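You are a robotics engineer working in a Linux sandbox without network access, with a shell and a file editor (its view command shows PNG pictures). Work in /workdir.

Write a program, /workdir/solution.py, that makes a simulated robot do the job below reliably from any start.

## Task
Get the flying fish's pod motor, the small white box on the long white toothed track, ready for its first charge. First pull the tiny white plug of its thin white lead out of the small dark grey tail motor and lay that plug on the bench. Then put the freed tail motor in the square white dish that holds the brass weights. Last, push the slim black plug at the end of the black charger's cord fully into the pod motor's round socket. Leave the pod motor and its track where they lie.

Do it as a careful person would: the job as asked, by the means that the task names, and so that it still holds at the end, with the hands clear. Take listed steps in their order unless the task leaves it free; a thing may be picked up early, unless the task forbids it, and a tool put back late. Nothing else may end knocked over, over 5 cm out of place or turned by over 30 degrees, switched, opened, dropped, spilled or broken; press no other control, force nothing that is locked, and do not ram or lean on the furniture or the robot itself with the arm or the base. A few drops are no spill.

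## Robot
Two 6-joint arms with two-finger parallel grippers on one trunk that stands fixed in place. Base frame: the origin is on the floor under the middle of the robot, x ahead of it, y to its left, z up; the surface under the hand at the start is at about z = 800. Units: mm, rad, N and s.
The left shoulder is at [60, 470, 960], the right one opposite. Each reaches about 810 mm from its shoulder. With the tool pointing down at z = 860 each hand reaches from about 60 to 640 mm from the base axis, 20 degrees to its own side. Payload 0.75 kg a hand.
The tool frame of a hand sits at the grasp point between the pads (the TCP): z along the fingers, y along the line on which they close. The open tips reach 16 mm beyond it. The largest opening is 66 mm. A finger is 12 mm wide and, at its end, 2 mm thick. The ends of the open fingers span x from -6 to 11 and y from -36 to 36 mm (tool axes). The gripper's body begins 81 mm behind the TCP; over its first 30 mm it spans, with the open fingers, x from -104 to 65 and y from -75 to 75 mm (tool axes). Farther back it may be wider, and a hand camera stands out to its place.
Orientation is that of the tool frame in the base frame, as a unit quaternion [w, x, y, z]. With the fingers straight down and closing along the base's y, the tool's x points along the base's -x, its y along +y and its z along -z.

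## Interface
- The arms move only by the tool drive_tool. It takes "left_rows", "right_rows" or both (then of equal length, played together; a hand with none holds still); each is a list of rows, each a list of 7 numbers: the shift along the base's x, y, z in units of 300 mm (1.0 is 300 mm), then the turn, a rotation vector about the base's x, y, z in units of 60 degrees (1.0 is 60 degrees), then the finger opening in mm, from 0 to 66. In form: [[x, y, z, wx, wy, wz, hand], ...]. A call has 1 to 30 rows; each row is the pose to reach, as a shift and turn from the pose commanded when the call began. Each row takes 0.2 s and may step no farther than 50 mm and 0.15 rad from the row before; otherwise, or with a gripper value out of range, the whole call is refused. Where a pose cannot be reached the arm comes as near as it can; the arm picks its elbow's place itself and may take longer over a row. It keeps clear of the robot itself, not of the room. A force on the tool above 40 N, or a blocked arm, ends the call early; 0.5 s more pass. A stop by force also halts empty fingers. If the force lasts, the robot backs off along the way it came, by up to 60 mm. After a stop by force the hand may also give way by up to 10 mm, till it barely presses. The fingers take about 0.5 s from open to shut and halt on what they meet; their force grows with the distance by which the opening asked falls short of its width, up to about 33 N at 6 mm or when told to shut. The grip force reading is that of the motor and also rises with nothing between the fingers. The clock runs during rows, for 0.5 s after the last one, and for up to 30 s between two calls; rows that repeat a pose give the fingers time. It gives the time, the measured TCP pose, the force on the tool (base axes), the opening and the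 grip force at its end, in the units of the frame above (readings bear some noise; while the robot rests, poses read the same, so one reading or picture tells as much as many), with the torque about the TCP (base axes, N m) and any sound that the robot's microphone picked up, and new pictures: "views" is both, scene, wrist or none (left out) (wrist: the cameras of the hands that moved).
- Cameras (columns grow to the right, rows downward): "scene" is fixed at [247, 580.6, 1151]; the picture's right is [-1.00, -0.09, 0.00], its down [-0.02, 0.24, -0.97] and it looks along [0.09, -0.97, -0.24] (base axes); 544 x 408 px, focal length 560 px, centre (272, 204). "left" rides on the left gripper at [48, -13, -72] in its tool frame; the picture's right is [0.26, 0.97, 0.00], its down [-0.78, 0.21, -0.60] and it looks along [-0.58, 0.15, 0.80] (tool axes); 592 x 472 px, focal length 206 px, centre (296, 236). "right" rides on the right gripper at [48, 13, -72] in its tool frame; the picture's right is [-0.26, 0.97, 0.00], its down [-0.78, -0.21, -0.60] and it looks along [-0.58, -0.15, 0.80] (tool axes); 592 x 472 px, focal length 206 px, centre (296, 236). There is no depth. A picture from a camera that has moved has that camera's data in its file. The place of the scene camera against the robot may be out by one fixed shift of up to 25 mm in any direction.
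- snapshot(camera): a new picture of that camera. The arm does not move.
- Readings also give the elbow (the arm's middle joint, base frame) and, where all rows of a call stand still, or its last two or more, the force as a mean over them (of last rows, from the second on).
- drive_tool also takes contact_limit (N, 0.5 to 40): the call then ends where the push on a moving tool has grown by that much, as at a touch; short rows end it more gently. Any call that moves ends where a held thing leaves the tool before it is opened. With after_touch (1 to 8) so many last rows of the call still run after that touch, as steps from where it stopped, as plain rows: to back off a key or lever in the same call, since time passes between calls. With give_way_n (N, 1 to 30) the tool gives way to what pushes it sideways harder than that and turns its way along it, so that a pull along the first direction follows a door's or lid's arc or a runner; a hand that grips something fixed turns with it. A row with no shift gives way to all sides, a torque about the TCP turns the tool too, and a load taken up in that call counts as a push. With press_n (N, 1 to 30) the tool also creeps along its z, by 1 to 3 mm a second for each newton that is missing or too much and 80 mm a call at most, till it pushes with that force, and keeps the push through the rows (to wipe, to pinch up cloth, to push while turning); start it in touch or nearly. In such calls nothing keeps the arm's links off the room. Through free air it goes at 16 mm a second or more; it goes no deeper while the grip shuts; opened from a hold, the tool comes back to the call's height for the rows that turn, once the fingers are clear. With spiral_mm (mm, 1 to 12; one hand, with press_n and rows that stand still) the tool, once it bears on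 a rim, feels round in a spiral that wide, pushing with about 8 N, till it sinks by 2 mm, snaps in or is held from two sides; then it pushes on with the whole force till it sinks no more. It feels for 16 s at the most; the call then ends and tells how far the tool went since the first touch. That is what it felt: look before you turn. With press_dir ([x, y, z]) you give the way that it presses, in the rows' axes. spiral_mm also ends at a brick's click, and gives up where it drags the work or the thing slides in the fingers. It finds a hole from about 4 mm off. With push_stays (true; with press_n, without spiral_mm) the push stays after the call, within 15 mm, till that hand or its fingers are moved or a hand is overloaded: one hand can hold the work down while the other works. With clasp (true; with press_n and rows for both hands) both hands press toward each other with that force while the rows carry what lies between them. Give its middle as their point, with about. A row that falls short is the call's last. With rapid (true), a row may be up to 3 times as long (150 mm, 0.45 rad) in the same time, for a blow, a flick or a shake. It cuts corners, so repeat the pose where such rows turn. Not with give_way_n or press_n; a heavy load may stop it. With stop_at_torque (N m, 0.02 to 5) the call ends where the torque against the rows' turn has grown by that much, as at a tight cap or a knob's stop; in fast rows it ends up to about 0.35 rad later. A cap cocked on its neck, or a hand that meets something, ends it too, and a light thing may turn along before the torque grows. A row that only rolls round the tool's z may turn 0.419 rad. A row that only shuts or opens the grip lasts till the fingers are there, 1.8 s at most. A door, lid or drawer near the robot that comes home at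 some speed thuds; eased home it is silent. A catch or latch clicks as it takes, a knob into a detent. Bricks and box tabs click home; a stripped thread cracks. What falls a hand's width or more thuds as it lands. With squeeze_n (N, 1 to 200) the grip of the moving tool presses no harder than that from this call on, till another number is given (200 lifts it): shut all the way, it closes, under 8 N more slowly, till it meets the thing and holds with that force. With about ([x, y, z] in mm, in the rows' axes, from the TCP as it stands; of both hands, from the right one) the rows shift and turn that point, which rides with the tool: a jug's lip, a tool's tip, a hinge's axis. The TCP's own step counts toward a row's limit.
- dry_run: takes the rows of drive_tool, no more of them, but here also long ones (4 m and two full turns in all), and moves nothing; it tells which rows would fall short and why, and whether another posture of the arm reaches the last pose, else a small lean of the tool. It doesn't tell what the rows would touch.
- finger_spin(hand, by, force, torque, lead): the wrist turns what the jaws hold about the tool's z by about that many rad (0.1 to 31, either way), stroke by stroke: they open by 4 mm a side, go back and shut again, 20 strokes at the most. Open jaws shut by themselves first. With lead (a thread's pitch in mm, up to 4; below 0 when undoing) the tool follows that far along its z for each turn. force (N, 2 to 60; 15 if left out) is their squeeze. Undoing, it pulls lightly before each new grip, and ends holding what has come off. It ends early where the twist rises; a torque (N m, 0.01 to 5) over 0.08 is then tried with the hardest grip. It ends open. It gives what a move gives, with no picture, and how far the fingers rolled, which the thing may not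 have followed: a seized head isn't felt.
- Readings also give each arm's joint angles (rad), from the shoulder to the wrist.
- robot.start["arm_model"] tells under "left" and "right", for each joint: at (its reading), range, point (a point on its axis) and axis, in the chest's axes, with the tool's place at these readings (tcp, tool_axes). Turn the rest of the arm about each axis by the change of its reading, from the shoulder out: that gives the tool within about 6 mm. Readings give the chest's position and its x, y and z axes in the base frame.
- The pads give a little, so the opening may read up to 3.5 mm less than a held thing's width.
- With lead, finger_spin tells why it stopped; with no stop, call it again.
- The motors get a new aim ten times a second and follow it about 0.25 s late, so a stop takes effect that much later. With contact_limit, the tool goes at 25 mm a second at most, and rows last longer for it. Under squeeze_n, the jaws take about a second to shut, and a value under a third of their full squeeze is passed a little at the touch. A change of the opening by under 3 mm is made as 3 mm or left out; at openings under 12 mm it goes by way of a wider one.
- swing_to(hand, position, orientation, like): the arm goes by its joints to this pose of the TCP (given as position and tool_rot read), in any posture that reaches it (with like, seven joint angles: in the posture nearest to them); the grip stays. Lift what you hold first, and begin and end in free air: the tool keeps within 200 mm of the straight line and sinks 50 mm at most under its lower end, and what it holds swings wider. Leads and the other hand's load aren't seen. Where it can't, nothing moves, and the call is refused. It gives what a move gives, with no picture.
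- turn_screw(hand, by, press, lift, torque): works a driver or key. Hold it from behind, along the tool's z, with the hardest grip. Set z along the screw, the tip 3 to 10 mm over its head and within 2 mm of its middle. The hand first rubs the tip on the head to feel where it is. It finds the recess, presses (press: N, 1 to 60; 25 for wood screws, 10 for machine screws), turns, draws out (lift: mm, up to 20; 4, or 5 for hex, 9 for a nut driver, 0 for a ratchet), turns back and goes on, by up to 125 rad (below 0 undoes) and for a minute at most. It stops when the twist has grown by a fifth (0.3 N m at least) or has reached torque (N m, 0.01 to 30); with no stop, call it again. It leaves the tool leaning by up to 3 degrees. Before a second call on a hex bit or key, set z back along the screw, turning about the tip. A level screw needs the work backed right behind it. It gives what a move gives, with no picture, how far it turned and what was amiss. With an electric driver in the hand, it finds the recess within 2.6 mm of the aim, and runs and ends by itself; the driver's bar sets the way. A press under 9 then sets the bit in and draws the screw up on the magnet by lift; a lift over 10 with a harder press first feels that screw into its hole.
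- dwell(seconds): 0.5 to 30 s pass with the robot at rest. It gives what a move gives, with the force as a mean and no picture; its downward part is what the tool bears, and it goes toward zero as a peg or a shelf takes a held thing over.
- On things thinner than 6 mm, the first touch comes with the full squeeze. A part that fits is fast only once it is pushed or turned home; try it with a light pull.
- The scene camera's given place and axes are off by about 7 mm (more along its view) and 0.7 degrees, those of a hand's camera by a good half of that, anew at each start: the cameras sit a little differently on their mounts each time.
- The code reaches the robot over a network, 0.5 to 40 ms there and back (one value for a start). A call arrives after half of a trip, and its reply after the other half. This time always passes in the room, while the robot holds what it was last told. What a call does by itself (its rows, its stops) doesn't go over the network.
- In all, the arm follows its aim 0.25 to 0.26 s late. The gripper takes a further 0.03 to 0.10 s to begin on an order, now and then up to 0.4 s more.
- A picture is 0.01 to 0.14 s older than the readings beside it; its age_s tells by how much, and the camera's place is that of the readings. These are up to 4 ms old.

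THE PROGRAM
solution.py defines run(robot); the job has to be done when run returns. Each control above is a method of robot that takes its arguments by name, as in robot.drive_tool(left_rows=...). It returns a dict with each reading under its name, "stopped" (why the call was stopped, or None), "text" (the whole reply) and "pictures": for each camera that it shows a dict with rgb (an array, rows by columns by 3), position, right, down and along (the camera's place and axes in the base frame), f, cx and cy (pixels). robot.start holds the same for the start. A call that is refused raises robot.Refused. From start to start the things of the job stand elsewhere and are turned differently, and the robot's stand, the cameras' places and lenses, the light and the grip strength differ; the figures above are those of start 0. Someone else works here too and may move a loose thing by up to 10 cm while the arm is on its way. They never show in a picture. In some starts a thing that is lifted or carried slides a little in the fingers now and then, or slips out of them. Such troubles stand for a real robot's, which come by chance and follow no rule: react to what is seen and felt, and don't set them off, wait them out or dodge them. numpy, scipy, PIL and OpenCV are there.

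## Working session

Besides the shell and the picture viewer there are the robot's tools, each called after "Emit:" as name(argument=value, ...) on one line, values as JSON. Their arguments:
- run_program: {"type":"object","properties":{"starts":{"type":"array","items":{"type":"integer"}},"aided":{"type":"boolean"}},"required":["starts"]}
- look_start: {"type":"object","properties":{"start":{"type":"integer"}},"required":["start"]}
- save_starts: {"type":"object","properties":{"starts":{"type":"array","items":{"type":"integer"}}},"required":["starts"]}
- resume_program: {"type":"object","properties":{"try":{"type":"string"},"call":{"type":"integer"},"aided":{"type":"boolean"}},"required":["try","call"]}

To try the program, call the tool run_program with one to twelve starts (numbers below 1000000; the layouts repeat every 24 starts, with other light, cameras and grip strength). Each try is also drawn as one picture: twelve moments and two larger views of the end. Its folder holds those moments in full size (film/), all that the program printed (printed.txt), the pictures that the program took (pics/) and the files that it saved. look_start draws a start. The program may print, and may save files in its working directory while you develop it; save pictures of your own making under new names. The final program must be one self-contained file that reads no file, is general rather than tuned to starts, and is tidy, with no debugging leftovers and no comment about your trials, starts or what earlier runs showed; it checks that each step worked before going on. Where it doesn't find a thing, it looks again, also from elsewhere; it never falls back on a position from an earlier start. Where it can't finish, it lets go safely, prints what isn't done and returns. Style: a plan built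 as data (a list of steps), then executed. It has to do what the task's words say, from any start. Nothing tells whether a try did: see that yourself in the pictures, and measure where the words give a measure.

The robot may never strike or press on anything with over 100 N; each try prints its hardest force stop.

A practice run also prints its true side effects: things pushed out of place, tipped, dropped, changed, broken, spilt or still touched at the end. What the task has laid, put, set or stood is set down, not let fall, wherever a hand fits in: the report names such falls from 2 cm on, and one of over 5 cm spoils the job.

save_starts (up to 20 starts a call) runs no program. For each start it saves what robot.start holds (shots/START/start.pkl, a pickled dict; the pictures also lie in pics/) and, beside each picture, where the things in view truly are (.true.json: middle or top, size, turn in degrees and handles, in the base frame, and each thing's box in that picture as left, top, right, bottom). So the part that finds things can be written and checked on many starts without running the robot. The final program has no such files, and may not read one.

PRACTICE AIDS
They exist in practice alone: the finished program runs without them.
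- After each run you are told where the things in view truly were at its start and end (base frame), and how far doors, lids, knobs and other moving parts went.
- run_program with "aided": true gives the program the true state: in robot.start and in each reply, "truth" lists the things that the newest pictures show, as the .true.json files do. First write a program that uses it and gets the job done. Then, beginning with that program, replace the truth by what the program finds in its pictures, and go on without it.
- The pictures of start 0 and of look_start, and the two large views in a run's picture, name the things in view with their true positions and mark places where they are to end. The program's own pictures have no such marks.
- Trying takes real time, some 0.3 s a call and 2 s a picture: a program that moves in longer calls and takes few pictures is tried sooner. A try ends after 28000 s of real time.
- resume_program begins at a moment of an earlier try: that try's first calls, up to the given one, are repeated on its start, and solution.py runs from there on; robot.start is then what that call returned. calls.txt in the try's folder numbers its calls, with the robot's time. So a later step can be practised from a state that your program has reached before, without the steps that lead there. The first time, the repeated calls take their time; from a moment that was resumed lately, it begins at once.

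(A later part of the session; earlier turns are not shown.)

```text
truly, at the end (base frame, mm): tail motor middle [436.0, 65.0, 817.0], turned -18.0 degrees; parts dish middle [460.0, 58.0, 811.0], turned -108.0 degrees; charger plug middle [348.0, -61.0, 830.0], turned 0.0 degrees; pod motor middle [359.0, -23.0, 823.0], turned 0.0 degrees; charger cord middle [345.0, -354.0, 805.0]; battery lid middle [496.0, 210.0, 829.0], turned to -0.0 degrees (shut 0.0, open 105.0); battery lid catch middle [493.0, 177.0, 832.0], slid to 0.0 (shut 0.0, open 7.0); remote power switch middle [527.0, 214.0, 831.0], slid to 0.0 (shut 0.0, open 8.0); rocker arm middle [436.0, 65.0, 844.0], turned to -0.0 degrees (shut 0.0, open 35.0); pod power switch middle [352.0, -16.0, 843.0], slid to 0.0 (shut 0.0, open 6.0); remote control middle [530.0, 210.0, 814.0], turned -90.0 degrees; dive key middle [536.0, 177.0, 829.0], slid to -0.0 (shut 0.0, open 2.0); battery charger middle [509.0, -447.0, 815.0], turned -2.0 degrees; channel switch middle [560.0, 206.0, 831.0], slid to 8.0 (shut 0.0, open 8.0); toothed track middle [354.0, -25.0, 802.0], slid to -0.0 (shut -130.0, open 140.0); brass ballast weight middle [470.0, 77.0, 811.0], turned -108.0 degrees
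truly, parts that move: toothed track slides from -130 (shut) to 140 (open) mm: -0 at the start, -0 to -0 on the way, -0 at the end; rocker arm turns from 0 (shut) to 35 (open) degrees: -0 at the start, -0 to -0 on the way, -0 at the end; battery lid catch slides from 0 (shut) to 7 (open) mm: 0 at the start, 0 to 0 on the way, 0 at the end; battery lid turns from 0 (shut) to 105 (open) degrees: -0 at the start, -0 to -0 on the way, -0 at the end; dive key slides from 0 (shut) to 2 (open) mm: -0 at the start, -0 to -0 on the way, -0 at the end; climb key slides from 0 (shut) to 2 (open) mm: -0 at the start, -0 to -0 on the way, -0 at the end; remote power switch slides from 0 (shut) to 8 (open) mm: 0 at the start, 0 to 0 on the way, 0 at the end; pod power switch slides from 0 (shut) to 6 (open) mm: 0 at the start, 0 to 0 on the way, 0 at the end
The job is done.

start 64: the program ran to its end; ended at 349 s after 214 calls; force stops 0; side effects: none; picture: runs/032_start64/film.png
truly, at the start (base frame, mm): tail lead plug middle [490.0, -119.0, 817.0], turned 0.0 degrees; tail motor middle [490.0, -80.0, 813.0], turned 0.0 degrees; parts dish middle [494.0, 114.0, 811.0], turned -139.0 degrees; charger plug middle [370.0, -211.0, 805.0], turned 0.0 degrees; pod motor middle [354.0, 26.0, 823.0], turned 0.0 degrees; toothed track middle [350.0, 25.0, 802.0], slid to -0.0 (shut -130.0, open 140.0); brass ballast weight middle [479.0, 101.0, 811.0], turned -139.0 degrees; charger cord middle [346.0, -349.0, 803.0]; brass ballast weight middle [496.0, 142.0, 811.0], turned -139.0 degrees; brass ballast weight middle [507.0, 99.0, 811.0], turned -139.0 degrees; battery lid catch middle [493.0, 227.0, 832.0], slid to 0.0 (shut 0.0, open 7.0); battery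 charger middle [509.0, -397.0, 815.0], turned -2.0 degrees; battery lid middle [496.0, 260.0, 829.0], turned to -0.0 degrees (shut 0.0, open 105.0); dive key middle [536.0, 227.0, 829.0], slid to -0.0 (shut 0.0, open 2.0); rocker arm middle [490.0, -80.0, 840.0], turned to -0.0 degrees (shut 0.0, open 35.0); remote power switch middle [527.0, 264.0, 831.0], slid to 0.0 (shut 0.0, open 8.0)
truly, at the end (base frame, mm): tail motor middle [516.0, 129.0, 817.0], turned 42.0 degrees; parts dish middle [497.0, 111.0, 811.0], turned -139.0 degrees; charger plug middle [348.0, -11.0, 830.0], turned 0.0 degrees; pod motor middle [358.0, 27.0, 823.0], turned 0.0 degrees; charger cord middle [346.0, -305.0, 805.0]; battery lid middle [496.0, 260.0, 829.0], turned to -0.0 degrees (shut 0.0, open 105.0); battery lid catch middle [493.0, 227.0, 832.0], slid to 0.0 (shut 0.0, open 7.0); remote power switch middle [527.0, 264.0, 831.0], slid to 0.0 (shut 0.0, open 8.0); pod power switch middle [351.0, 34.0, 843.0], slid to -0.0 (shut 0.0, open 6.0); battery charger middle [509.0, -397.0, 815.0], turned -2.0 degrees; dive key middle [536.0, 227.0, 829.0], slid to -0.0 (shut 0.0, open 2.0); remote control middle [530.0, 260.0, 814.0], turned -90.0 degrees; brass ballast weight middle [481.0, 123.0, 811.0], turned -138.0 degrees; rocker arm middle [516.0, 129.0, 844.0], turned to -0.0 degrees (shut 0.0, open 35.0); climb key middle [559.0, 227.0, 829.0], slid to -0.0 (shut 0.0, open 2.0); brass ballast weight middle [482.0, 98.0, 811.0], turned -139.0 degrees
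truly, parts that move: toothed track slides from -130 (shut) to 140 (open) mm: -0 at the start, -0 to -0 on the way, 0 at the end; battery lid catch slides from 0 (shut) to 7 (open) mm: 0 at the start, 0 to 0 on the way, 0 at the end; battery lid turns from 0 (shut) to 105 (open) degrees: -0 at the start, -0 to -0 on the way, -0 at the end; dive key slides from 0 (shut) to 2 (open) mm: -0 at the start, -0 to -0 on the way, -0 at the end; rocker arm turns from 0 (shut) to 35 (open) degrees: -0 at the start, -0 to -0 on the way, -0 at the end; remote power switch slides from 0 (shut) to 8 (open) mm: 0 at the start, 0 to 0 on the way, 0 at the end; climb key slides from 0 (shut) to 2 (open) mm: -0 at the start, -0 to -0 on the way, -0 at the end; pod power switch slides from 0 (shut) to 6 (open) mm: 0 at the start, 0 to 0 on the way, -0 at the end
The job is done.

start 65: the program ran to its end; ended at 431 s after 258 calls; force stops 0; side effects: none; picture: runs/032_start65/film.png
truly, at the start (base frame, mm): tail motor middle [490.0, -130.0, 813.0], turned 0.0 degrees; parts dish middle [501.0, 26.0, 811.0], turned -70.0 degrees; charger plug middle [370.0, -261.0, 805.0], turned 0.0 degrees; pod motor middle [354.0, -24.0, 823.0], turned 0.0 degrees; pod power switch middle [347.0, -16.0, 843.0], slid to 0.0 (shut 0.0, open 6.0); toothed track middle [350.0, -25.0, 802.0], slid to -0.0 (shut -130.0, open 140.0); brass ballast weight middle [475.0, 38.0, 811.0], turned -70.0 degrees; battery lid catch middle [493.0, 177.0, 832.0], slid to 0.0 (shut 0.0, open 7.0); brass ballast weight middle [508.0, 7.0, 811.0], turned -70.0 degrees; brass ballast weight middle [520.0, 33.0, 811.0], turned -70.0 degrees; battery lid middle [496.0, 210.0, 829.0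], turned to -0.0 degrees (shut 0.0, open 105.0); rocker arm middle [490.0, -130.0, 840.0], turned to 0.0 degrees (shut 0.0, open 35.0); dive key middle [536.0, 177.0, 829.0], slid to -0.0 (shut 0.0, open 2.0); climb key middle [559.0, 177.0, 829.0], slid to -0.0 (shut 0.0, open 2.0); charger cord middle [346.0, -399.0, 803.0]; remote control middle [530.0, 210.0, 814.0], turned -90.0 degrees
truly, at the end (base frame, mm): tail lead plug middle [433.0, -182.0, 803.0], turned 15.0 degrees; tail motor middle [477.0, 15.0, 817.0], turned 20.0 degrees; parts dish middle [504.0, 23.0, 811.0], turned -70.0 degrees; charger plug middle [350.0, -65.0, 830.0], turned 1.0 degrees; pod motor middle [360.0, -27.0, 823.0], turned 1.0 degrees; charger cord middle [346.0, -356.0, 805.0]; battery lid middle [496.0, 210.0, 829.0], turned to -0.0 degrees (shut 0.0, open 105.0); battery lid catch middle [493.0, 177.0, 832.0], slid to 0.0 (shut 0.0, open 7.0); pod power switch middle [353.0, -20.0, 843.0], slid to 0.0 (shut 0.0, open 6.0); remote control middle [530.0, 210.0, 814.0], turned -90.0 degrees; dive key middle [536.0, 177.0, 829.0], slid to -0.0 (shut 0.0, open 2.0); battery charger middle [509.0, -447.0, 815.0], turned -2.0 degrees; toothed track middle [355.0, -28.0, 802.0], slid to -0.0 (shut -130.0, open 140.0); tail lead middle [506.0, -116.0, 803.0]; rocker arm middle [477.0, 15.0, 844.0], turned to -0.0 degrees (shut 0.0, open 35.0); brass ballast weight middle [502.0, 42.0, 811.0], turned -69.0 degrees
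truly, parts that move: pod power switch slides from 0 (shut) to 6 (open) mm: 0 at the start, 0 to 0 on the way, 0 at the end; toothed track slides from -130 (shut) to 140 (open) mm: -0 at the start, -0 to -0 on the way, -0 at the end; battery lid catch slides from 0 (shut) to 7 (open) mm: 0 at the start, 0 to 0 on the way, 0 at the end; battery lid turns from 0 (shut) to 105 (open) degrees: -0 at the start, -0 to -0 on the way, -0 at the end; rocker arm turns from 0 (shut) to 35 (open) degrees: 0 at the start, 0 to 0 on the way, -0 at the end; dive key slides from 0 (shut) to 2 (open) mm: -0 at the start, -0 to -0 on the way, -0 at the end; climb key slides from 0 (shut) to 2 (open) mm: -0 at the start, -0 to -0 on the way, -0 at the end; tail right key slides from 0 (shut) to 2 (open) mm: -0 at the start, -0 to -0 on the way, -0 at the end
The job is done.

start 66: the program ran to its end; ended at 354 s after 216 calls; force stops 0; side effects: none; picture: runs/032_start66/film.png
truly, at the start (base frame, mm): tail motor middle [490.0, -80.0, 813.0], turned 0.0 degrees; parts dish middle [447.0, 119.0, 811.0], turned -176.0 degrees; charger plug middle [370.0, -211.0, 805.0], turned 0.0 degrees; pod motor middle [354.0, 26.0, 823.0], turned 0.0 degrees; brass ballast weight middle [427.0, 118.0, 811.0], turned -176.0 degrees; toothed track middle [350.0, 25.0, 802.0], slid to -0.0 (shut -130.0, open 140.0); charger cord middle [346.0, -349.0, 803.0]; brass ballast weight middle [448.0, 99.0, 811.0], turned -176.0 degrees; brass ballast weight middle [466.0, 140.0, 811.0], turned -176.0 degrees; battery lid catch middle [493.0, 227.0, 832.0], slid to 0.0 (shut 0.0, open 7.0); rocker arm middle [490.0, -80.0, 840.0], turned to -0.0 degrees (shut 0.0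, open 35.0); battery charger middle [509.0, -397.0, 815.0], turned -2.0 degrees; battery lid middle [496.0, 260.0, 829.0], turned to -0.0 degrees (shut 0.0, open 105.0); dive key middle [536.0, 227.0, 829.0], slid to -0.0 (shut 0.0, open 2.0); climb key middle [559.0, 227.0, 829.0], slid to -0.0 (shut 0.0, open 2.0); remote control middle [530.0, 260.0, 814.0], turned -90.0 degrees
truly, at the end (base frame, mm): tail motor middle [423.0, 116.0, 817.0], turned 4.0 degrees; parts dish middle [449.0, 117.0, 811.0], turned -176.0 degrees; charger plug middle [345.0, -11.0, 830.0], turned 1.0 degrees; pod motor middle [355.0, 27.0, 823.0], turned 0.0 degrees; charger cord middle [346.0, -307.0, 805.0]; rocker arm middle [423.0, 116.0, 844.0], turned to 0.0 degrees (shut 0.0, open 35.0); battery lid middle [496.0, 260.0, 829.0], turned to -0.0 degrees (shut 0.0, open 105.0); battery lid catch middle [493.0, 227.0, 832.0], slid to 0.0 (shut 0.0, open 7.0); battery charger middle [509.0, -397.0, 815.0], turned -2.0 degrees; brass ballast weight middle [467.0, 138.0, 811.0], turned -176.0 degrees; brass ballast weight middle [453.0, 119.0, 811.0], turned -175.0 degrees; pod power switch middle [348.0, 34.0, 843.0], slid to 0.0 (shut 0.0, open 6.0); remote control middle [530.0, 260.0, 814.0], turned -90.0 degrees; brass ballast weight middle [451.0, 97.0, 811.0], turned -176.0 degrees; toothed track middle [351.0, 25.0, 802.0], slid to 0.0 (shut -130.0, open 140.0); tail lead middle [521.0, -62.0, 803.0]
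truly, parts that move: toothed track slides from -130 (shut) to 140 (open) mm: -0 at the start, -0 to -0 on the way, 0 at the end; battery lid catch slides from 0 (shut) to 7 (open) mm: 0 at the start, 0 to 0 on the way, 0 at the end; rocker arm turns from 0 (shut) to 35 (open) degrees: -0 at the start, -0 to -0 on the way, 0 at the end; battery lid turns from 0 (shut) to 105 (open) degrees: -0 at the start, -0 to -0 on the way, -0 at the end; dive key slides from 0 (shut) to 2 (open) mm: -0 at the start, -0 to -0 on the way, -0 at the end; climb key slides from 0 (shut) to 2 (open) mm: -0 at the start, -0 to -0 on the way, -0 at the end; pod power switch slides from 0 (shut) to 6 (open) mm: 0 at the start, 0 to 0 on the way, 0 at the end; remote power switch slides from 0 (shut) to 8 (open) mm: 0 at the start, 0 to 0 on the way, 0 at the end
The job is done.

start 67: the program ran to its end; ended at 380 s after 221 calls; force stops 0; side effects: none; picture: runs/032_start67/film.png
truly, at the start (base frame, mm): tail lead plug middle [490.0, -169.0, 817.0], turned 0.0 degrees; tail motor middle [490.0, -130.0, 813.0], turned 0.0 degrees; parts dish middle [488.0, 30.0, 811.0], turned -53.0 degrees; charger plug middle [370.0, -261.0, 805.0], turned 0.0 degrees; pod motor middle [354.0, -24.0, 823.0], turned 0.0 degrees; toothed track middle [350.0, -25.0, 802.0], slid to -0.0 (shut -130.0, open 140.0); brass ballast weight middle [460.0, 34.0, 811.0], turned -53.0 degrees; battery lid catch middle [493.0, 177.0, 832.0], slid to 0.0 (shut 0.0, open 7.0); brass ballast weight middle [504.0, 42.0, 811.0], turned -53.0 degrees; brass ballast weight middle [500.0, 14.0, 811.0], turned -53.0 degrees; battery lid middle [496.0, 210.0, 829.0], turned to -0.0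 degrees (shut 0.0, open 105.0); dive key middle [536.0, 177.0, 829.0], slid to -0.0 (shut 0.0, open 2.0); climb key middle [559.0, 177.0, 829.0], slid to -0.0 (shut 0.0, open 2.0); rocker arm middle [490.0, -130.0, 840.0], turned to -0.0 degrees (shut 0.0, open 35.0); remote control middle [530.0, 210.0, 814.0], turned -90.0 degrees; tail right key middle [548.0, 231.0, 829.0], slid to -0.0 (shut 0.0, open 2.0)
truly, at the end (base frame, mm): tail motor middle [475.0, 53.0, 817.0], turned 128.0 degrees; parts dish middle [490.0, 32.0, 811.0], turned -52.0 degrees; charger plug middle [351.0, -60.0, 830.0], turned 1.0 degrees; pod motor middle [361.0, -22.0, 823.0], turned 1.0 degrees; charger cord middle [347.0, -354.0, 805.0]; battery lid middle [496.0, 210.0, 829.0], turned to -0.0 degrees (shut 0.0, open 105.0); battery lid catch middle [493.0, 177.0, 832.0], slid to 0.0 (shut 0.0, open 7.0); tail left key middle [548.0, 253.0, 829.0], slid to -0.0 (shut 0.0, open 2.0); tail right key middle [548.0, 231.0, 829.0], slid to -0.0 (shut 0.0, open 2.0); remote control middle [530.0, 210.0, 814.0], turned -90.0 degrees; dive key middle [536.0, 177.0, 829.0], slid to -0.0 (shut 0.0, open 2.0); pod power switch middle [354.0, -15.0, 843.0], slid to -0.0 (shut 0.0, open 6.0); battery charger middle [509.0, -447.0, 815.0], turned -2.0 degrees; rocker arm middle [475.0, 53.0, 844.0], turned to -0.0 degrees (shut 0.0, open 35.0); toothed track middle [357.0, -24.0, 802.0], slid to -0.0 (shut -130.0, open 140.0); climb key middle [559.0, 177.0, 829.0], slid to -0.0 (shut 0.0, open 2.0)
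truly, parts that move: toothed track slides from -130 (shut) to 140 (open) mm: -0 at the start, -0 to -0 on the way, -0 at the end; battery lid catch slides from 0 (shut) to 7 (open) mm: 0 at the start, 0 to 0 on the way, 0 at the end; battery lid turns from 0 (shut) to 105 (open) degrees: -0 at the start, -0 to -0 on the way, -0 at the end; dive key slides from 0 (shut) to 2 (open) mm: -0 at the start, -0 to -0 on the way, -0 at the end; climb key slides from 0 (shut) to 2 (open) mm: -0 at the start, -0 to -0 on the way, -0 at the end; rocker arm turns from 0 (shut) to 35 (open) degrees: -0 at the start, -0 to -0 on the way, -0 at the end; tail right key slides from 0 (shut) to 2 (open) mm: -0 at the start, -0 to -0 on the way, -0 at the end; pod power switch slides from 0 (shut) to 6 (open) mm: 0 at the start, 0 to 0 on the way, -0 at the end
The job is done.

start 68: the program ran to its end; ended at 360 s after 218 calls; force stops 0; side effects: none; picture: runs/032_start68/film.png
truly, at the start (base frame, mm): tail motor middle [490.0, -80.0, 813.0], turned 0.0 degrees; parts dish middle [492.0, 117.0, 811.0], turned 108.0 degrees; charger plug middle [370.0, -211.0, 805.0], turned 0.0 degrees; pod motor middle [354.0, 26.0, 823.0], turned 0.0 degrees; pod power switch middle [347.0, 34.0, 843.0], slid to 0.0 (shut 0.0, open 6.0); toothed track middle [350.0, 25.0, 802.0], slid to -0.0 (shut -130.0, open 140.0); rocker arm middle [490.0, -80.0, 840.0], turned to 0.0 degrees (shut 0.0, open 35.0); brass ballast weight middle [473.0, 111.0, 811.0], turned 108.0 degrees; brass ballast weight middle [486.0, 136.0, 811.0], turned 108.0 degrees; charger cord middle [346.0, -349.0, 803.0]; battery lid catch middle [493.0, 227.0, 832.0], slid to 0.0 (shut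 0.0, open 7.0); brass ballast weight middle [517.0, 104.0, 811.0], turned 108.0 degrees; battery lid middle [496.0, 260.0, 829.0], turned to -0.0 degrees (shut 0.0, open 105.0); tail lead middle [521.0, -63.0, 804.0]; dive key middle [536.0, 227.0, 829.0], slid to -0.0 (shut 0.0, open 2.0); climb key middle [559.0, 227.0, 829.0], slid to -0.0 (shut 0.0, open 2.0)
truly, at the end (base frame, mm): tail motor middle [470.0, 107.0, 817.0], turned 18.0 degrees; parts dish middle [494.0, 115.0, 811.0], turned 108.0 degrees; charger plug middle [347.0, -11.0, 830.0], turned 0.0 degrees; pod motor middle [358.0, 27.0, 823.0], turned 0.0 degrees; charger cord middle [346.0, -306.0, 805.0]; battery lid middle [496.0, 260.0, 829.0], turned to -0.0 degrees (shut 0.0, open 105.0); battery lid catch middle [493.0, 227.0, 832.0], slid to 0.0 (shut 0.0, open 7.0); rocker arm middle [470.0, 107.0, 844.0], turned to -0.0 degrees (shut 0.0, open 35.0); pod power switch middle [351.0, 34.0, 843.0], slid to -0.0 (shut 0.0, open 6.0); dive key middle [536.0, 227.0, 829.0], slid to -0.0 (shut 0.0, open 2.0); remote control middle [530.0, 260.0, 814.0], turned -90.0 degrees; climb key middle [559.0, 227.0, 829.0], slid to -0.0 (shut 0.0, open 2.0); brass ballast weight middle [501.0, 110.0, 811.0], turned 109.0 degrees; toothed track middle [354.0, 25.0, 802.0], slid to 0.0 (shut -130.0, open 140.0); brass ballast weight middle [519.0, 102.0, 811.0], turned 108.0 degrees; tail lead middle [525.0, -63.0, 803.0]
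truly, parts that move: pod power switch slides from 0 (shut) to 6 (open) mm: 0 at the start, 0 to 0 on the way, -0 at the end; toothed track slides from -130 (shut) to 140 (open) mm: -0 at the start, -0 to -0 on the way, 0 at the end; rocker arm turns from 0 (shut) to 35 (open) degrees: 0 at the start, 0 to 0 on the way, -0 at the end; battery lid catch slides from 0 (shut) to 7 (open) mm: 0 at the start, 0 to 0 on the way, 0 at the end; battery lid turns from 0 (shut) to 105 (open) degrees: -0 at the start, -0 to -0 on the way, -0 at the end; dive key slides from 0 (shut) to 2 (open) mm: -0 at the start, -0 to -0 on the way, -0 at the end; climb key slides from 0 (shut) to 2 (open) mm: -0 at the start, -0 to -0 on the way, -0 at the end; channel switch slides from 0 (shut) to 8 (open) mm: 8 at the start, 8 to 8 on the way, 8 at the end
The job is done.

start 69: the program ran to its end; ended at 382 s after 226 calls; force stops 0; side effects: none; picture: runs/032_start69/film.png
truly, at the start (base frame, mm): tail lead plug middle [490.0, -169.0, 817.0], turned 0.0 degrees; tail motor middle [490.0, -130.0, 813.0], turned 0.0 degrees; parts dish middle [484.0, 80.0, 811.0], turned 92.0 degrees; charger plug middle [370.0, -261.0, 805.0], turned 0.0 degrees; pod motor middle [354.0, -24.0, 823.0], turned 0.0 degrees; pod power switch middle [347.0, -16.0, 843.0], slid to 0.0 (shut 0.0, open 6.0); toothed track middle [350.0, -25.0, 802.0], slid to -0.0 (shut -130.0, open 140.0); brass ballast weight middle [464.0, 79.0, 811.0], turned 92.0 degrees; brass ballast weight middle [483.0, 100.0, 811.0], turned 92.0 degrees; battery lid catch middle [493.0, 177.0, 832.0], slid to 0.0 (shut 0.0, open 7.0); brass ballast weight middle [505.0, 61.0, 811.0], turned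 92.0 degrees; battery lid middle [496.0, 210.0, 829.0], turned to -0.0 degrees (shut 0.0, open 105.0); charger cord middle [346.0, -399.0, 803.0]; dive key middle [536.0, 177.0, 829.0], slid to -0.0 (shut 0.0, open 2.0); climb key middle [559.0, 177.0, 829.0], slid to -0.0 (shut 0.0, open 2.0); rocker arm middle [490.0, -130.0, 840.0], turned to -0.0 degrees (shut 0.0, open 35.0)
truly, at the end (base frame, mm): tail lead plug middle [483.0, -124.0, 803.0], turned 8.0 degrees; tail motor middle [460.0, 77.0, 817.0], turned 2.0 degrees; parts dish middle [485.0, 78.0, 811.0], turned 92.0 degrees; charger plug middle [349.0, -61.0, 830.0], turned 0.0 degrees; pod motor middle [359.0, -24.0, 823.0], turned 0.0 degrees; charger cord middle [345.0, -355.0, 805.0]; battery lid middle [496.0, 210.0, 829.0], turned to -0.0 degrees (shut 0.0, open 105.0); battery lid catch middle [493.0, 177.0, 832.0], slid to 0.0 (shut 0.0, open 7.0); pod power switch middle [352.0, -17.0, 843.0], slid to 0.0 (shut 0.0, open 6.0); rocker arm middle [460.0, 77.0, 844.0], turned to -0.0 degrees (shut 0.0, open 35.0); tail left key middle [548.0, 253.0, 829.0], slid to -0.0 (shut 0.0, open 2.0); tail right key middle [548.0, 231.0, 829.0], slid to -0.0 (shut 0.0, open 2.0); remote control middle [530.0, 210.0, 814.0], turned -90.0 degrees; dive key middle [536.0, 177.0, 829.0], slid to -0.0 (shut 0.0, open 2.0); toothed track middle [355.0, -25.0, 802.0], slid to 0.0 (shut -130.0, open 140.0); brass ballast weight middle [484.0, 98.0, 811.0], turned 92.0 degrees
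truly, parts that move: pod power switch slides from 0 (shut) to 6 (open) mm: 0 at the start, 0 to 0 on the way, 0 at the end; toothed track slides from -130 (shut) to 140 (open) mm: -0 at the start, -0 to -0 on the way, 0 at the end; battery lid catch slides from 0 (shut) to 7 (open) mm: 0 at the start, 0 to 0 on the way, 0 at the end; battery lid turns from 0 (shut) to 105 (open) degrees: -0 at the start, -0 to -0 on the way, -0 at the end; dive key slides from 0 (shut) to 2 (open) mm: -0 at the start, -0 to -0 on the way, -0 at the end; climb key slides from 0 (shut) to 2 (open) mm: -0 at the start, -0 to -0 on the way, -0 at the end; rocker arm turns from 0 (shut) to 35 (open) degrees: -0 at the start, -0 to -0 on the way, -0 at the end; tail right key slides from 0 (shut) to 2 (open) mm: -0 at the start, -0 to -0 on the way, -0 at the end
The job is done.

start 70: the program ran to its end; ended at 378 s after 228 calls; force stops 0; side effects: none; picture: runs/032_start70/film.png
truly, at the start (base frame, mm): tail lead plug middle [490.0, -169.0, 817.0], turned 0.0 degrees; tail motor middle [490.0, -130.0, 813.0], turned 0.0 degrees; parts dish middle [457.0, -13.0, 811.0], turned -177.0 degrees; charger plug middle [370.0, -261.0, 805.0], turned 0.0 degrees; pod motor middle [354.0, -24.0, 823.0], turned 0.0 degrees; toothed track middle [350.0, -25.0, 802.0], slid to -0.0 (shut -130.0, open 140.0); brass ballast weight middle [437.0, -14.0, 811.0], turned -177.0 degrees; brass ballast weight middle [458.0, -33.0, 811.0], turned -177.0 degrees; brass ballast weight middle [476.0, 8.0, 811.0], turned -177.0 degrees; rocker arm middle [490.0, -130.0, 840.0], turned to 0.0 degrees (shut 0.0, open 35.0); battery lid catch middle [493.0, 177.0, 832.0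], slid to 0.0 (shut 0.0, open 7.0); charger cord middle [346.0, -399.0, 803.0]; battery lid middle [496.0, 210.0, 829.0], turned to -0.0 degrees (shut 0.0, open 105.0); dive key middle [536.0, 177.0, 829.0], slid to -0.0 (shut 0.0, open 2.0); battery charger middle [509.0, -447.0, 815.0], turned -2.0 degrees; tail lead middle [523.0, -115.0, 804.0]
truly, at the end (base frame, mm): tail motor middle [485.0, -11.0, 817.0], turned 3.0 degrees; parts dish middle [460.0, -10.0, 811.0], turned -177.0 degrees; charger plug middle [348.0, -60.0, 830.0], turned 1.0 degrees; pod motor middle [358.0, -22.0, 823.0], turned 0.0 degrees; charger cord middle [345.0, -354.0, 805.0]; battery lid middle [496.0, 210.0, 829.0], turned to -0.0 degrees (shut 0.0, open 105.0); battery lid catch middle [493.0, 177.0, 832.0], slid to 0.0 (shut 0.0, open 7.0); tail left key middle [548.0, 253.0, 829.0], slid to -0.0 (shut 0.0, open 2.0); pod power switch middle [351.0, -15.0, 843.0], slid to -0.0 (shut 0.0, open 6.0); tail right key middle [548.0, 231.0, 829.0], slid to -0.0 (shut 0.0, open 2.0); remote control middle [530.0, 210.0, 814.0], turned -90.0 degrees; dive key middle [536.0, 177.0, 829.0], slid to -0.0 (shut 0.0, open 2.0); battery charger middle [509.0, -447.0, 815.0], turned -2.0 degrees; toothed track middle [354.0, -24.0, 802.0], slid to -0.0 (shut -130.0, open 140.0); climb key middle [559.0, 177.0, 829.0], slid to -0.0 (shut 0.0, open 2.0); tail lead middle [525.0, -109.0, 803.0]
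truly, parts that move: toothed track slides from -130 (shut) to 140 (open) mm: -0 at the start, -0 to -0 on the way, -0 at the end; rocker arm turns from 0 (shut) to 35 (open) degrees: 0 at the start, 0 to 0 on the way, 0 at the end; battery lid catch slides from 0 (shut) to 7 (open) mm: 0 at the start, 0 to 0 on the way, 0 at the end; battery lid turns from 0 (shut) to 105 (open) degrees: -0 at the start, -0 to -0 on the way, -0 at the end; dive key slides from 0 (shut) to 2 (open) mm: -0 at the start, -0 to -0 on the way, -0 at the end; climb key slides from 0 (shut) to 2 (open) mm: -0 at the start, -0 to -0 on the way, -0 at the end; remote power switch slides from 0 (shut) to 8 (open) mm: 0 at the start, 0 to 0 on the way, 0 at the end; pod power switch slides from 0 (shut) to 6 (open) mm: 0 at the start, 0 to 0 on the way, -0 at the end
The job is done.

start 71: the program ran to its end; ended at 341 s after 201 calls; force stops 0; side effects: none; picture: runs/032_start71/film.png
truly, at the start (base frame, mm): tail lead plug middle [490.0, -169.0, 817.0], turned 0.0 degrees; tail motor middle [490.0, -130.0, 813.0], turned 0.0 degrees; parts dish middle [471.0, 7.0, 811.0], turned -173.0 degrees; charger plug middle [370.0, -261.0, 805.0], turned 0.0 degrees; pod motor middle [354.0, -24.0, 823.0], turned 0.0 degrees; toothed track middle [350.0, -25.0, 802.0], slid to -0.0 (shut -130.0, open 140.0); charger cord middle [346.0, -399.0, 803.0]; brass ballast weight middle [451.0, 5.0, 811.0], turned -173.0 degrees; battery lid catch middle [493.0, 177.0, 832.0], slid to 0.0 (shut 0.0, open 7.0); brass ballast weight middle [489.0, 29.0, 811.0], turned -173.0 degrees; brass ballast weight middle [473.0, -13.0, 811.0], turned -173.0 degrees; rocker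 arm middle [490.0, -130.0, 840.0], turned to -0.0 degrees (shut 0.0, open 35.0); battery lid middle [496.0, 210.0, 829.0], turned to -0.0 degrees (shut 0.0, open 105.0); battery charger middle [509.0, -447.0, 815.0], turned -2.0 degrees; dive key middle [536.0, 177.0, 829.0], slid to -0.0 (shut 0.0, open 2.0); climb key middle [559.0, 177.0, 829.0], slid to -0.0 (shut 0.0, open 2.0)
truly, at the end (base frame, mm): tail motor middle [448.0, 7.0, 817.0], turned 6.0 degrees; parts dish middle [473.0, 9.0, 811.0], turned -174.0 degrees; charger plug middle [345.0, -62.0, 830.0], turned 0.0 degrees; pod motor middle [355.0, -24.0, 823.0], turned 0.0 degrees; charger cord middle [344.0, -351.0, 805.0]; battery lid middle [496.0, 210.0, 829.0], turned to -0.0 degrees (shut 0.0, open 105.0); battery lid catch middle [493.0, 177.0, 832.0], slid to 0.0 (shut 0.0, open 7.0); pod power switch middle [348.0, -17.0, 843.0], slid to 0.0 (shut 0.0, open 6.0); remote control middle [530.0, 210.0, 814.0], turned -90.0 degrees; dive key middle [536.0, 177.0, 829.0], slid to -0.0 (shut 0.0, open 2.0); toothed track middle [351.0, -26.0, 802.0], slid to -0.0 (shut -130.0, open 140.0); battery charger middle [509.0, -447.0, 815.0], turned -2.0 degrees; climb key middle [559.0, 177.0, 829.0], slid to -0.0 (shut 0.0, open 2.0); rocker arm middle [448.0, 7.0, 844.0], turned to -0.0 degrees (shut 0.0, open 35.0); tail lead middle [528.0, -107.0, 803.0]; brass ballast weight middle [491.0, 31.0, 811.0], turned -174.0 degrees
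truly, parts that move: toothed track slides from -130 (shut) to 140 (open) mm: -0 at the start, -0 to -0 on the way, -0 at the end; battery lid catch slides from 0 (shut) to 7 (open) mm: 0 at the start, 0 to 0 on the way, 0 at the end; rocker arm turns from 0 (shut) to 35 (open) degrees: -0 at the start, -0 to -0 on the way, -0 at the end; battery lid turns from 0 (shut) to 105 (open) degrees: -0 at the start, -0 to -0 on the way, -0 at the end; dive key slides from 0 (shut) to 2 (open) mm: -0 at the start, -0 to -0 on the way, -0 at the end; climb key slides from 0 (shut) to 2 (open) mm: -0 at the start, -0 to -0 on the way, -0 at the end; pod power switch slides from 0 (shut) to 6 (open) mm: 0 at the start, 0 to 0 on the way, 0 at the end
The job is done.
```

View /workdir/runs/032_start63/film.png

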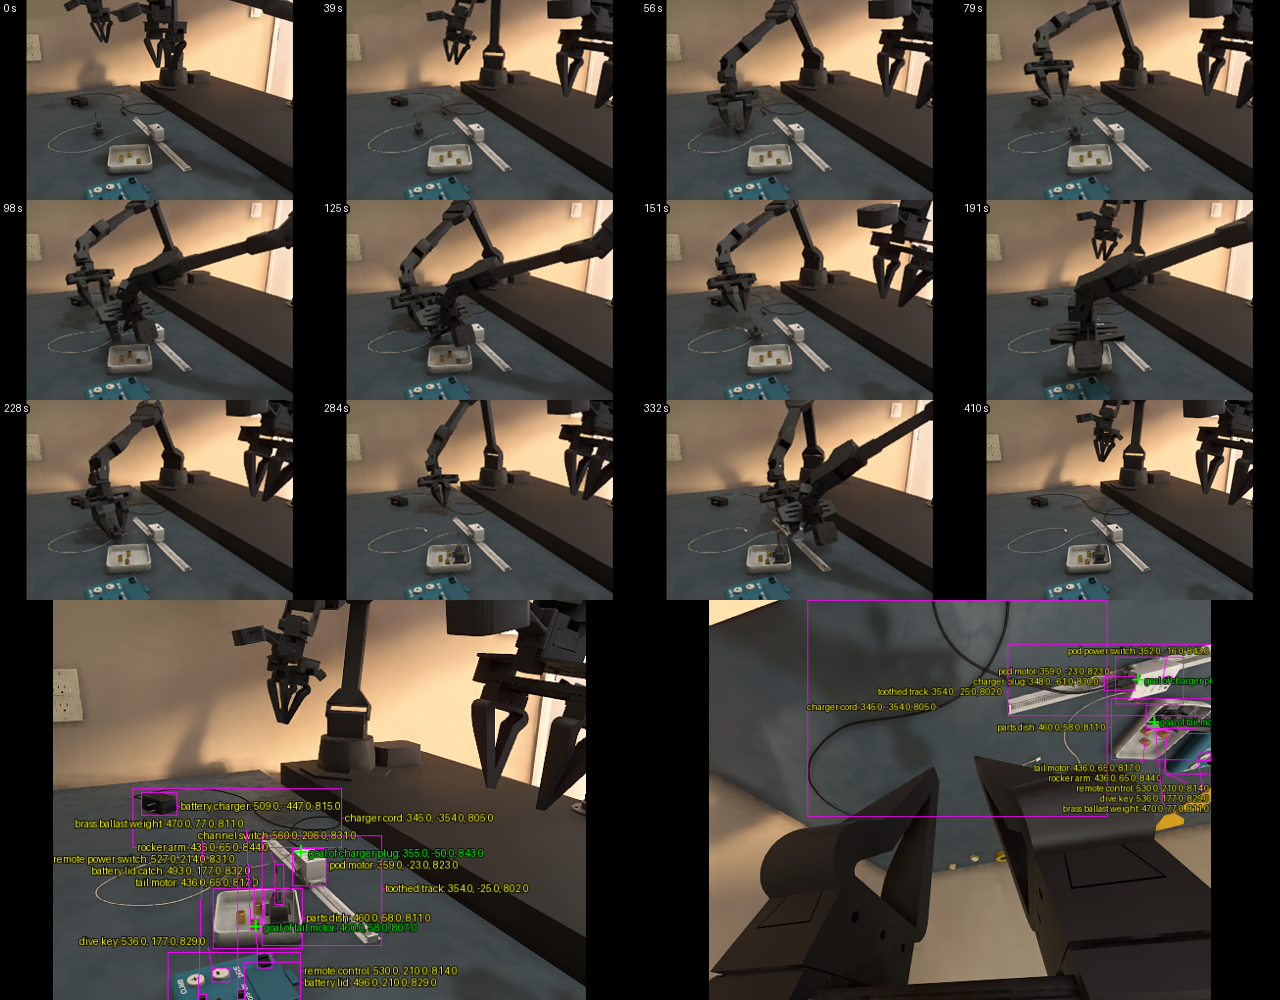

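Emit:
run_program(starts=[72,73,74,75,76,77,78,79,80,81,82,83])

```text
start 72: the program ran to its end; ended at 364 s after 216 calls; force stops 0; side effects: none; picture: runs/033_start72/film.png
truly, at the start (base frame, mm): tail lead plug middle [490.0, -169.0, 817.0], turned 0.0 degrees; tail motor middle [490.0, -130.0, 813.0], turned 0.0 degrees; parts dish middle [459.0, -18.0, 811.0], turned 95.0 degrees; charger plug middle [370.0, -261.0, 805.0], turned 0.0 degrees; pod motor middle [354.0, -24.0, 823.0], turned 0.0 degrees; toothed track middle [350.0, -25.0, 802.0], slid to -0.0 (shut -130.0, open 140.0); brass ballast weight middle [439.0, -20.0, 811.0], turned 95.0 degrees; brass ballast weight middle [457.0, 2.0, 811.0], turned 95.0 degrees; rocker arm middle [490.0, -130.0, 840.0], turned to 0.0 degrees (shut 0.0, open 35.0); brass ballast weight middle [481.0, -36.0, 811.0], turned 95.0 degrees; charger cord middle [346.0, -399.0, 803.0]; battery lid catch middle [493.0, 177.0, 832.0], slid to 0.0 (shut 0.0, open 7.0); battery lid middle [496.0, 210.0, 829.0], turned to -0.0 degrees (shut 0.0, open 105.0); tail lead middle [524.0, -117.0, 804.0]; dive key middle [536.0, 177.0, 829.0], slid to -0.0 (shut 0.0, open 2.0); battery charger middle [509.0, -447.0, 815.0], turned -2.0 degrees
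truly, at the end (base frame, mm): tail lead plug middle [464.0, -170.0, 803.0], turned 41.0 degrees; tail motor middle [486.0, -14.0, 817.0], turned 5.0 degrees; parts dish middle [460.0, -17.0, 811.0], turned 95.0 degrees; charger plug middle [349.0, -59.0, 830.0], turned 0.0 degrees; pod motor middle [360.0, -22.0, 823.0], turned 0.0 degrees; charger cord middle [346.0, -354.0, 805.0]; battery lid middle [496.0, 210.0, 829.0], turned to -0.0 degrees (shut 0.0, open 105.0); battery lid catch middle [493.0, 177.0, 832.0], slid to 0.0 (shut 0.0, open 7.0); pod power switch middle [353.0, -15.0, 843.0], slid to 0.0 (shut 0.0, open 6.0); tail left key middle [548.0, 253.0, 829.0], slid to -0.0 (shut 0.0, open 2.0); tail right key middle [548.0, 231.0, 829.0], slid to -0.0 (shut 0.0, open 2.0); remote control middle [530.0, 210.0, 814.0], turned -90.0 degrees; dive key middle [536.0, 177.0, 829.0], slid to -0.0 (shut 0.0, open 2.0); battery charger middle [509.0, -447.0, 815.0], turned -2.0 degrees; toothed track middle [356.0, -23.0, 802.0], slid to 0.0 (shut -130.0, open 140.0); climb key middle [559.0, 177.0, 829.0], slid to -0.0 (shut 0.0, open 2.0)
truly, parts that move: toothed track slides from -130 (shut) to 140 (open) mm: -0 at the start, -0 to -0 on the way, 0 at the end; rocker arm turns from 0 (shut) to 35 (open) degrees: 0 at the start, 0 to 0 on the way, 0 at the end; battery lid catch slides from 0 (shut) to 7 (open) mm: 0 at the start, 0 to 0 on the way, 0 at the end; battery lid turns from 0 (shut) to 105 (open) degrees: -0 at the start, -0 to -0 on the way, -0 at the end; dive key slides from 0 (shut) to 2 (open) mm: -0 at the start, -0 to -0 on the way, -0 at the end; climb key slides from 0 (shut) to 2 (open) mm: -0 at the start, -0 to -0 on the way, -0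 at the end; remote power switch slides from 0 (shut) to 8 (open) mm: 0 at the start, 0 to 0 on the way, 0 at the end; pod power switch slides from 0 (shut) to 6 (open) mm: 0 at the start, 0 to 0 on the way, 0 at the end
The job is done.

start 73: the program ran to its end; ended at 387 s after 225 calls; force stops 0; side effects: none; picture: runs/033_start73/film.png
truly, at the start (base frame, mm): tail motor middle [490.0, -80.0, 813.0], turned 0.0 degrees; parts dish middle [458.0, 76.0, 811.0], turned -76.0 degrees; charger plug middle [370.0, -211.0, 805.0], turned 0.0 degrees; pod motor middle [354.0, 26.0, 823.0], turned 0.0 degrees; pod power switch middle [347.0, 34.0, 843.0], slid to 0.0 (shut 0.0, open 6.0); brass ballast weight middle [434.0, 91.0, 811.0], turned -76.0 degrees; toothed track middle [350.0, 25.0, 802.0], slid to -0.0 (shut -130.0, open 140.0); brass ballast weight middle [463.0, 57.0, 811.0], turned -76.0 degrees; brass ballast weight middle [477.0, 81.0, 811.0], turned -76.0 degrees; battery lid catch middle [493.0, 227.0, 832.0], slid to 0.0 (shut 0.0, open 7.0); battery lid middle [496.0, 260.0, 829.0], turned to -0.0 degrees (shut 0.0, open 105.0); charger cord middle [346.0, -349.0, 803.0]; dive key middle [536.0, 227.0, 829.0], slid to -0.0 (shut 0.0, open 2.0); climb key middle [559.0, 227.0, 829.0], slid to -0.0 (shut 0.0, open 2.0); rocker arm middle [490.0, -80.0, 840.0], turned to 0.0 degrees (shut 0.0, open 35.0); remote control middle [530.0, 260.0, 814.0], turned -90.0 degrees
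truly, at the end (base frame, mm): tail lead plug middle [492.0, -133.0, 803.0], turned 13.0 degrees; tail motor middle [435.0, 68.0, 817.0], turned 14.0 degrees; parts dish middle [460.0, 74.0, 811.0], turned -76.0 degrees; charger plug middle [347.0, -9.0, 830.0], turned 0.0 degrees; pod motor middle [357.0, 29.0, 823.0], turned 0.0 degrees; charger cord middle [347.0, -304.0, 805.0]; battery lid catch middle [493.0, 227.0, 832.0], slid to 0.0 (shut 0.0, open 7.0); battery lid middle [496.0, 260.0, 829.0], turned to -0.0 degrees (shut 0.0, open 105.0); pod power switch middle [350.0, 36.0, 843.0], slid to 0.0 (shut 0.0, open 6.0); rocker arm middle [435.0, 68.0, 844.0], turned to -0.0 degrees (shut 0.0, open 35.0); battery charger middle [509.0, -397.0, 815.0], turned -2.0 degrees; dive key middle [536.0, 227.0, 829.0], slid to -0.0 (shut 0.0, open 2.0); remote control middle [530.0, 260.0, 814.0], turned -90.0 degrees; brass ballast weight middle [460.0, 92.0, 811.0], turned -75.0 degrees; climb key middle [559.0, 227.0, 829.0], slid to -0.0 (shut 0.0, open 2.0); toothed track middle [353.0, 26.0, 802.0], slid to 0.9 (shut -130.0, open 140.0)
truly, parts that move: pod power switch slides from 0 (shut) to 6 (open) mm: 0 at the start, 0 to 0 on the way, 0 at the end; toothed track slides from -130 (shut) to 140 (open) mm: -0 at the start, -0 to 0.9 on the way, 0.9 at the end; battery lid catch slides from 0 (shut) to 7 (open) mm: 0 at the start, 0 to 0 on the way, 0 at the end; battery lid turns from 0 (shut) to 105 (open) degrees: -0 at the start, -0 to -0 on the way, -0 at the end; dive key slides from 0 (shut) to 2 (open) mm: -0 at the start, -0 to -0 on the way, -0 at the end; climb key slides from 0 (shut) to 2 (open) mm: -0 at the start, -0 to -0 on the way, -0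 at the end; rocker arm turns from 0 (shut) to 35 (open) degrees: 0 at the start, 0 to 0 on the way, -0 at the end
The job is done.

start 74: the program ran to its end; ended at 350 s after 206 calls; force stops 0; side effects: none; picture: runs/033_start74/film.png
truly, at the start (base frame, mm): tail motor middle [540.0, -80.0, 813.0], turned 0.0 degrees; parts dish middle [540.0, 112.0, 811.0], turned -74.0 degrees; charger plug middle [420.0, -211.0, 805.0], turned 0.0 degrees; pod motor middle [404.0, 26.0, 823.0], turned 0.0 degrees; pod power switch middle [397.0, 34.0, 843.0], slid to 0.0 (shut 0.0, open 6.0); toothed track middle [400.0, 25.0, 802.0], slid to -0.0 (shut -130.0, open 140.0); charger cord middle [396.0, -349.0, 803.0]; rocker arm middle [540.0, -80.0, 840.0], turned to 0.0 degrees (shut 0.0, open 35.0); brass ballast weight middle [515.0, 126.0, 811.0], turned -74.0 degrees; brass ballast weight middle [546.0, 93.0, 811.0], turned -74.0 degrees; brass ballast weight middle [559.0, 118.0, 811.0], turned -74.0 degrees; battery lid catch middle [543.0, 227.0, 832.0], slid to 0.0 (shut 0.0, open 7.0); tail lead middle [571.0, -61.0, 804.0]; battery lid middle [546.0, 260.0, 829.0], turned to -0.0 degrees (shut 0.0, open 105.0); dive key middle [586.0, 227.0, 829.0], slid to -0.0 (shut 0.0, open 2.0); battery charger middle [559.0, -397.0, 815.0], turned -2.0 degrees
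truly, at the end (base frame, mm): tail motor middle [517.0, 104.0, 817.0], turned 16.0 degrees; parts dish middle [541.0, 111.0, 811.0], turned -74.0 degrees; charger plug middle [398.0, -11.0, 830.0], turned 1.0 degrees; pod motor middle [408.0, 26.0, 823.0], turned 0.0 degrees; charger cord middle [396.0, -306.0, 805.0]; battery lid middle [546.0, 260.0, 829.0], turned to -0.0 degrees (shut 0.0, open 105.0); battery lid catch middle [543.0, 227.0, 832.0], slid to 0.0 (shut 0.0, open 7.0); pod power switch middle [401.0, 33.0, 843.0], slid to 0.0 (shut 0.0, open 6.0); rocker arm middle [517.0, 104.0, 844.0], turned to -0.0 degrees (shut 0.0, open 35.0); remote power switch middle [577.0, 264.0, 831.0], slid to 0.0 (shut 0.0, open 8.0); toothed track middle [404.0, 25.0, 802.0], slid to -0.0 (shut -130.0, open 140.0); battery charger middle [559.0, -397.0, 815.0], turned -2.0 degrees; dive key middle [586.0, 227.0, 829.0], slid to -0.0 (shut 0.0, open 2.0); remote control middle [580.0, 260.0, 814.0], turned -90.0 degrees; brass ballast weight middle [542.0, 129.0, 811.0], turned -73.0 degrees; climb key middle [609.0, 227.0, 829.0], slid to -0.0 (shut 0.0, open 2.0)
truly, parts that move: pod power switch slides from 0 (shut) to 6 (open) mm: 0 at the start, 0 to 0 on the way, 0 at the end; toothed track slides from -130 (shut) to 140 (open) mm: -0 at the start, -0 to -0 on the way, -0 at the end; rocker arm turns from 0 (shut) to 35 (open) degrees: 0 at the start, 0 to 0 on the way, -0 at the end; battery lid catch slides from 0 (shut) to 7 (open) mm: 0 at the start, 0 to 0 on the way, 0 at the end; battery lid turns from 0 (shut) to 105 (open) degrees: -0 at the start, -0 to -0 on the way, -0 at the end; dive key slides from 0 (shut) to 2 (open) mm: -0 at the start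, -0 to -0 on the way, -0 at the end; climb key slides from 0 (shut) to 2 (open) mm: -0 at the start, -0 to -0 on the way, -0 at the end; remote power switch slides from 0 (shut) to 8 (open) mm: 0 at the start, 0 to 0 on the way, 0 at the end
The job is done.

start 75: the program ran to its end; ended at 373 s after 230 calls; force stops 0; side effects: none; picture: runs/033_start75/film.png
truly, at the start (base frame, mm): tail motor middle [490.0, -130.0, 813.0], turned 0.0 degrees; parts dish middle [494.0, 79.0, 811.0], turned 80.0 degrees; charger plug middle [370.0, -261.0, 805.0], turned 0.0 degrees; pod motor middle [354.0, -24.0, 823.0], turned 0.0 degrees; toothed track middle [350.0, -25.0, 802.0], slid to -0.0 (shut -130.0, open 140.0); rocker arm middle [490.0, -130.0, 840.0], turned to 0.0 degrees (shut 0.0, open 35.0); brass ballast weight middle [474.0, 83.0, 811.0], turned 80.0 degrees; battery lid catch middle [493.0, 177.0, 832.0], slid to 0.0 (shut 0.0, open 7.0); brass ballast weight middle [498.0, 99.0, 811.0], turned 80.0 degrees; brass ballast weight middle [510.0, 56.0, 811.0], turned 80.0 degrees; charger cord middle [346.0, -399.0, 803.0]; battery lid middle [496.0, 210.0, 829.0], turned to -0.0 degrees (shut 0.0, open 105.0); dive key middle [536.0, 177.0, 829.0], slid to -0.0 (shut 0.0, open 2.0); tail lead middle [524.0, -111.0, 804.0]; climb key middle [559.0, 177.0, 829.0], slid to -0.0 (shut 0.0, open 2.0); remote control middle [530.0, 210.0, 814.0], turned -90.0 degrees
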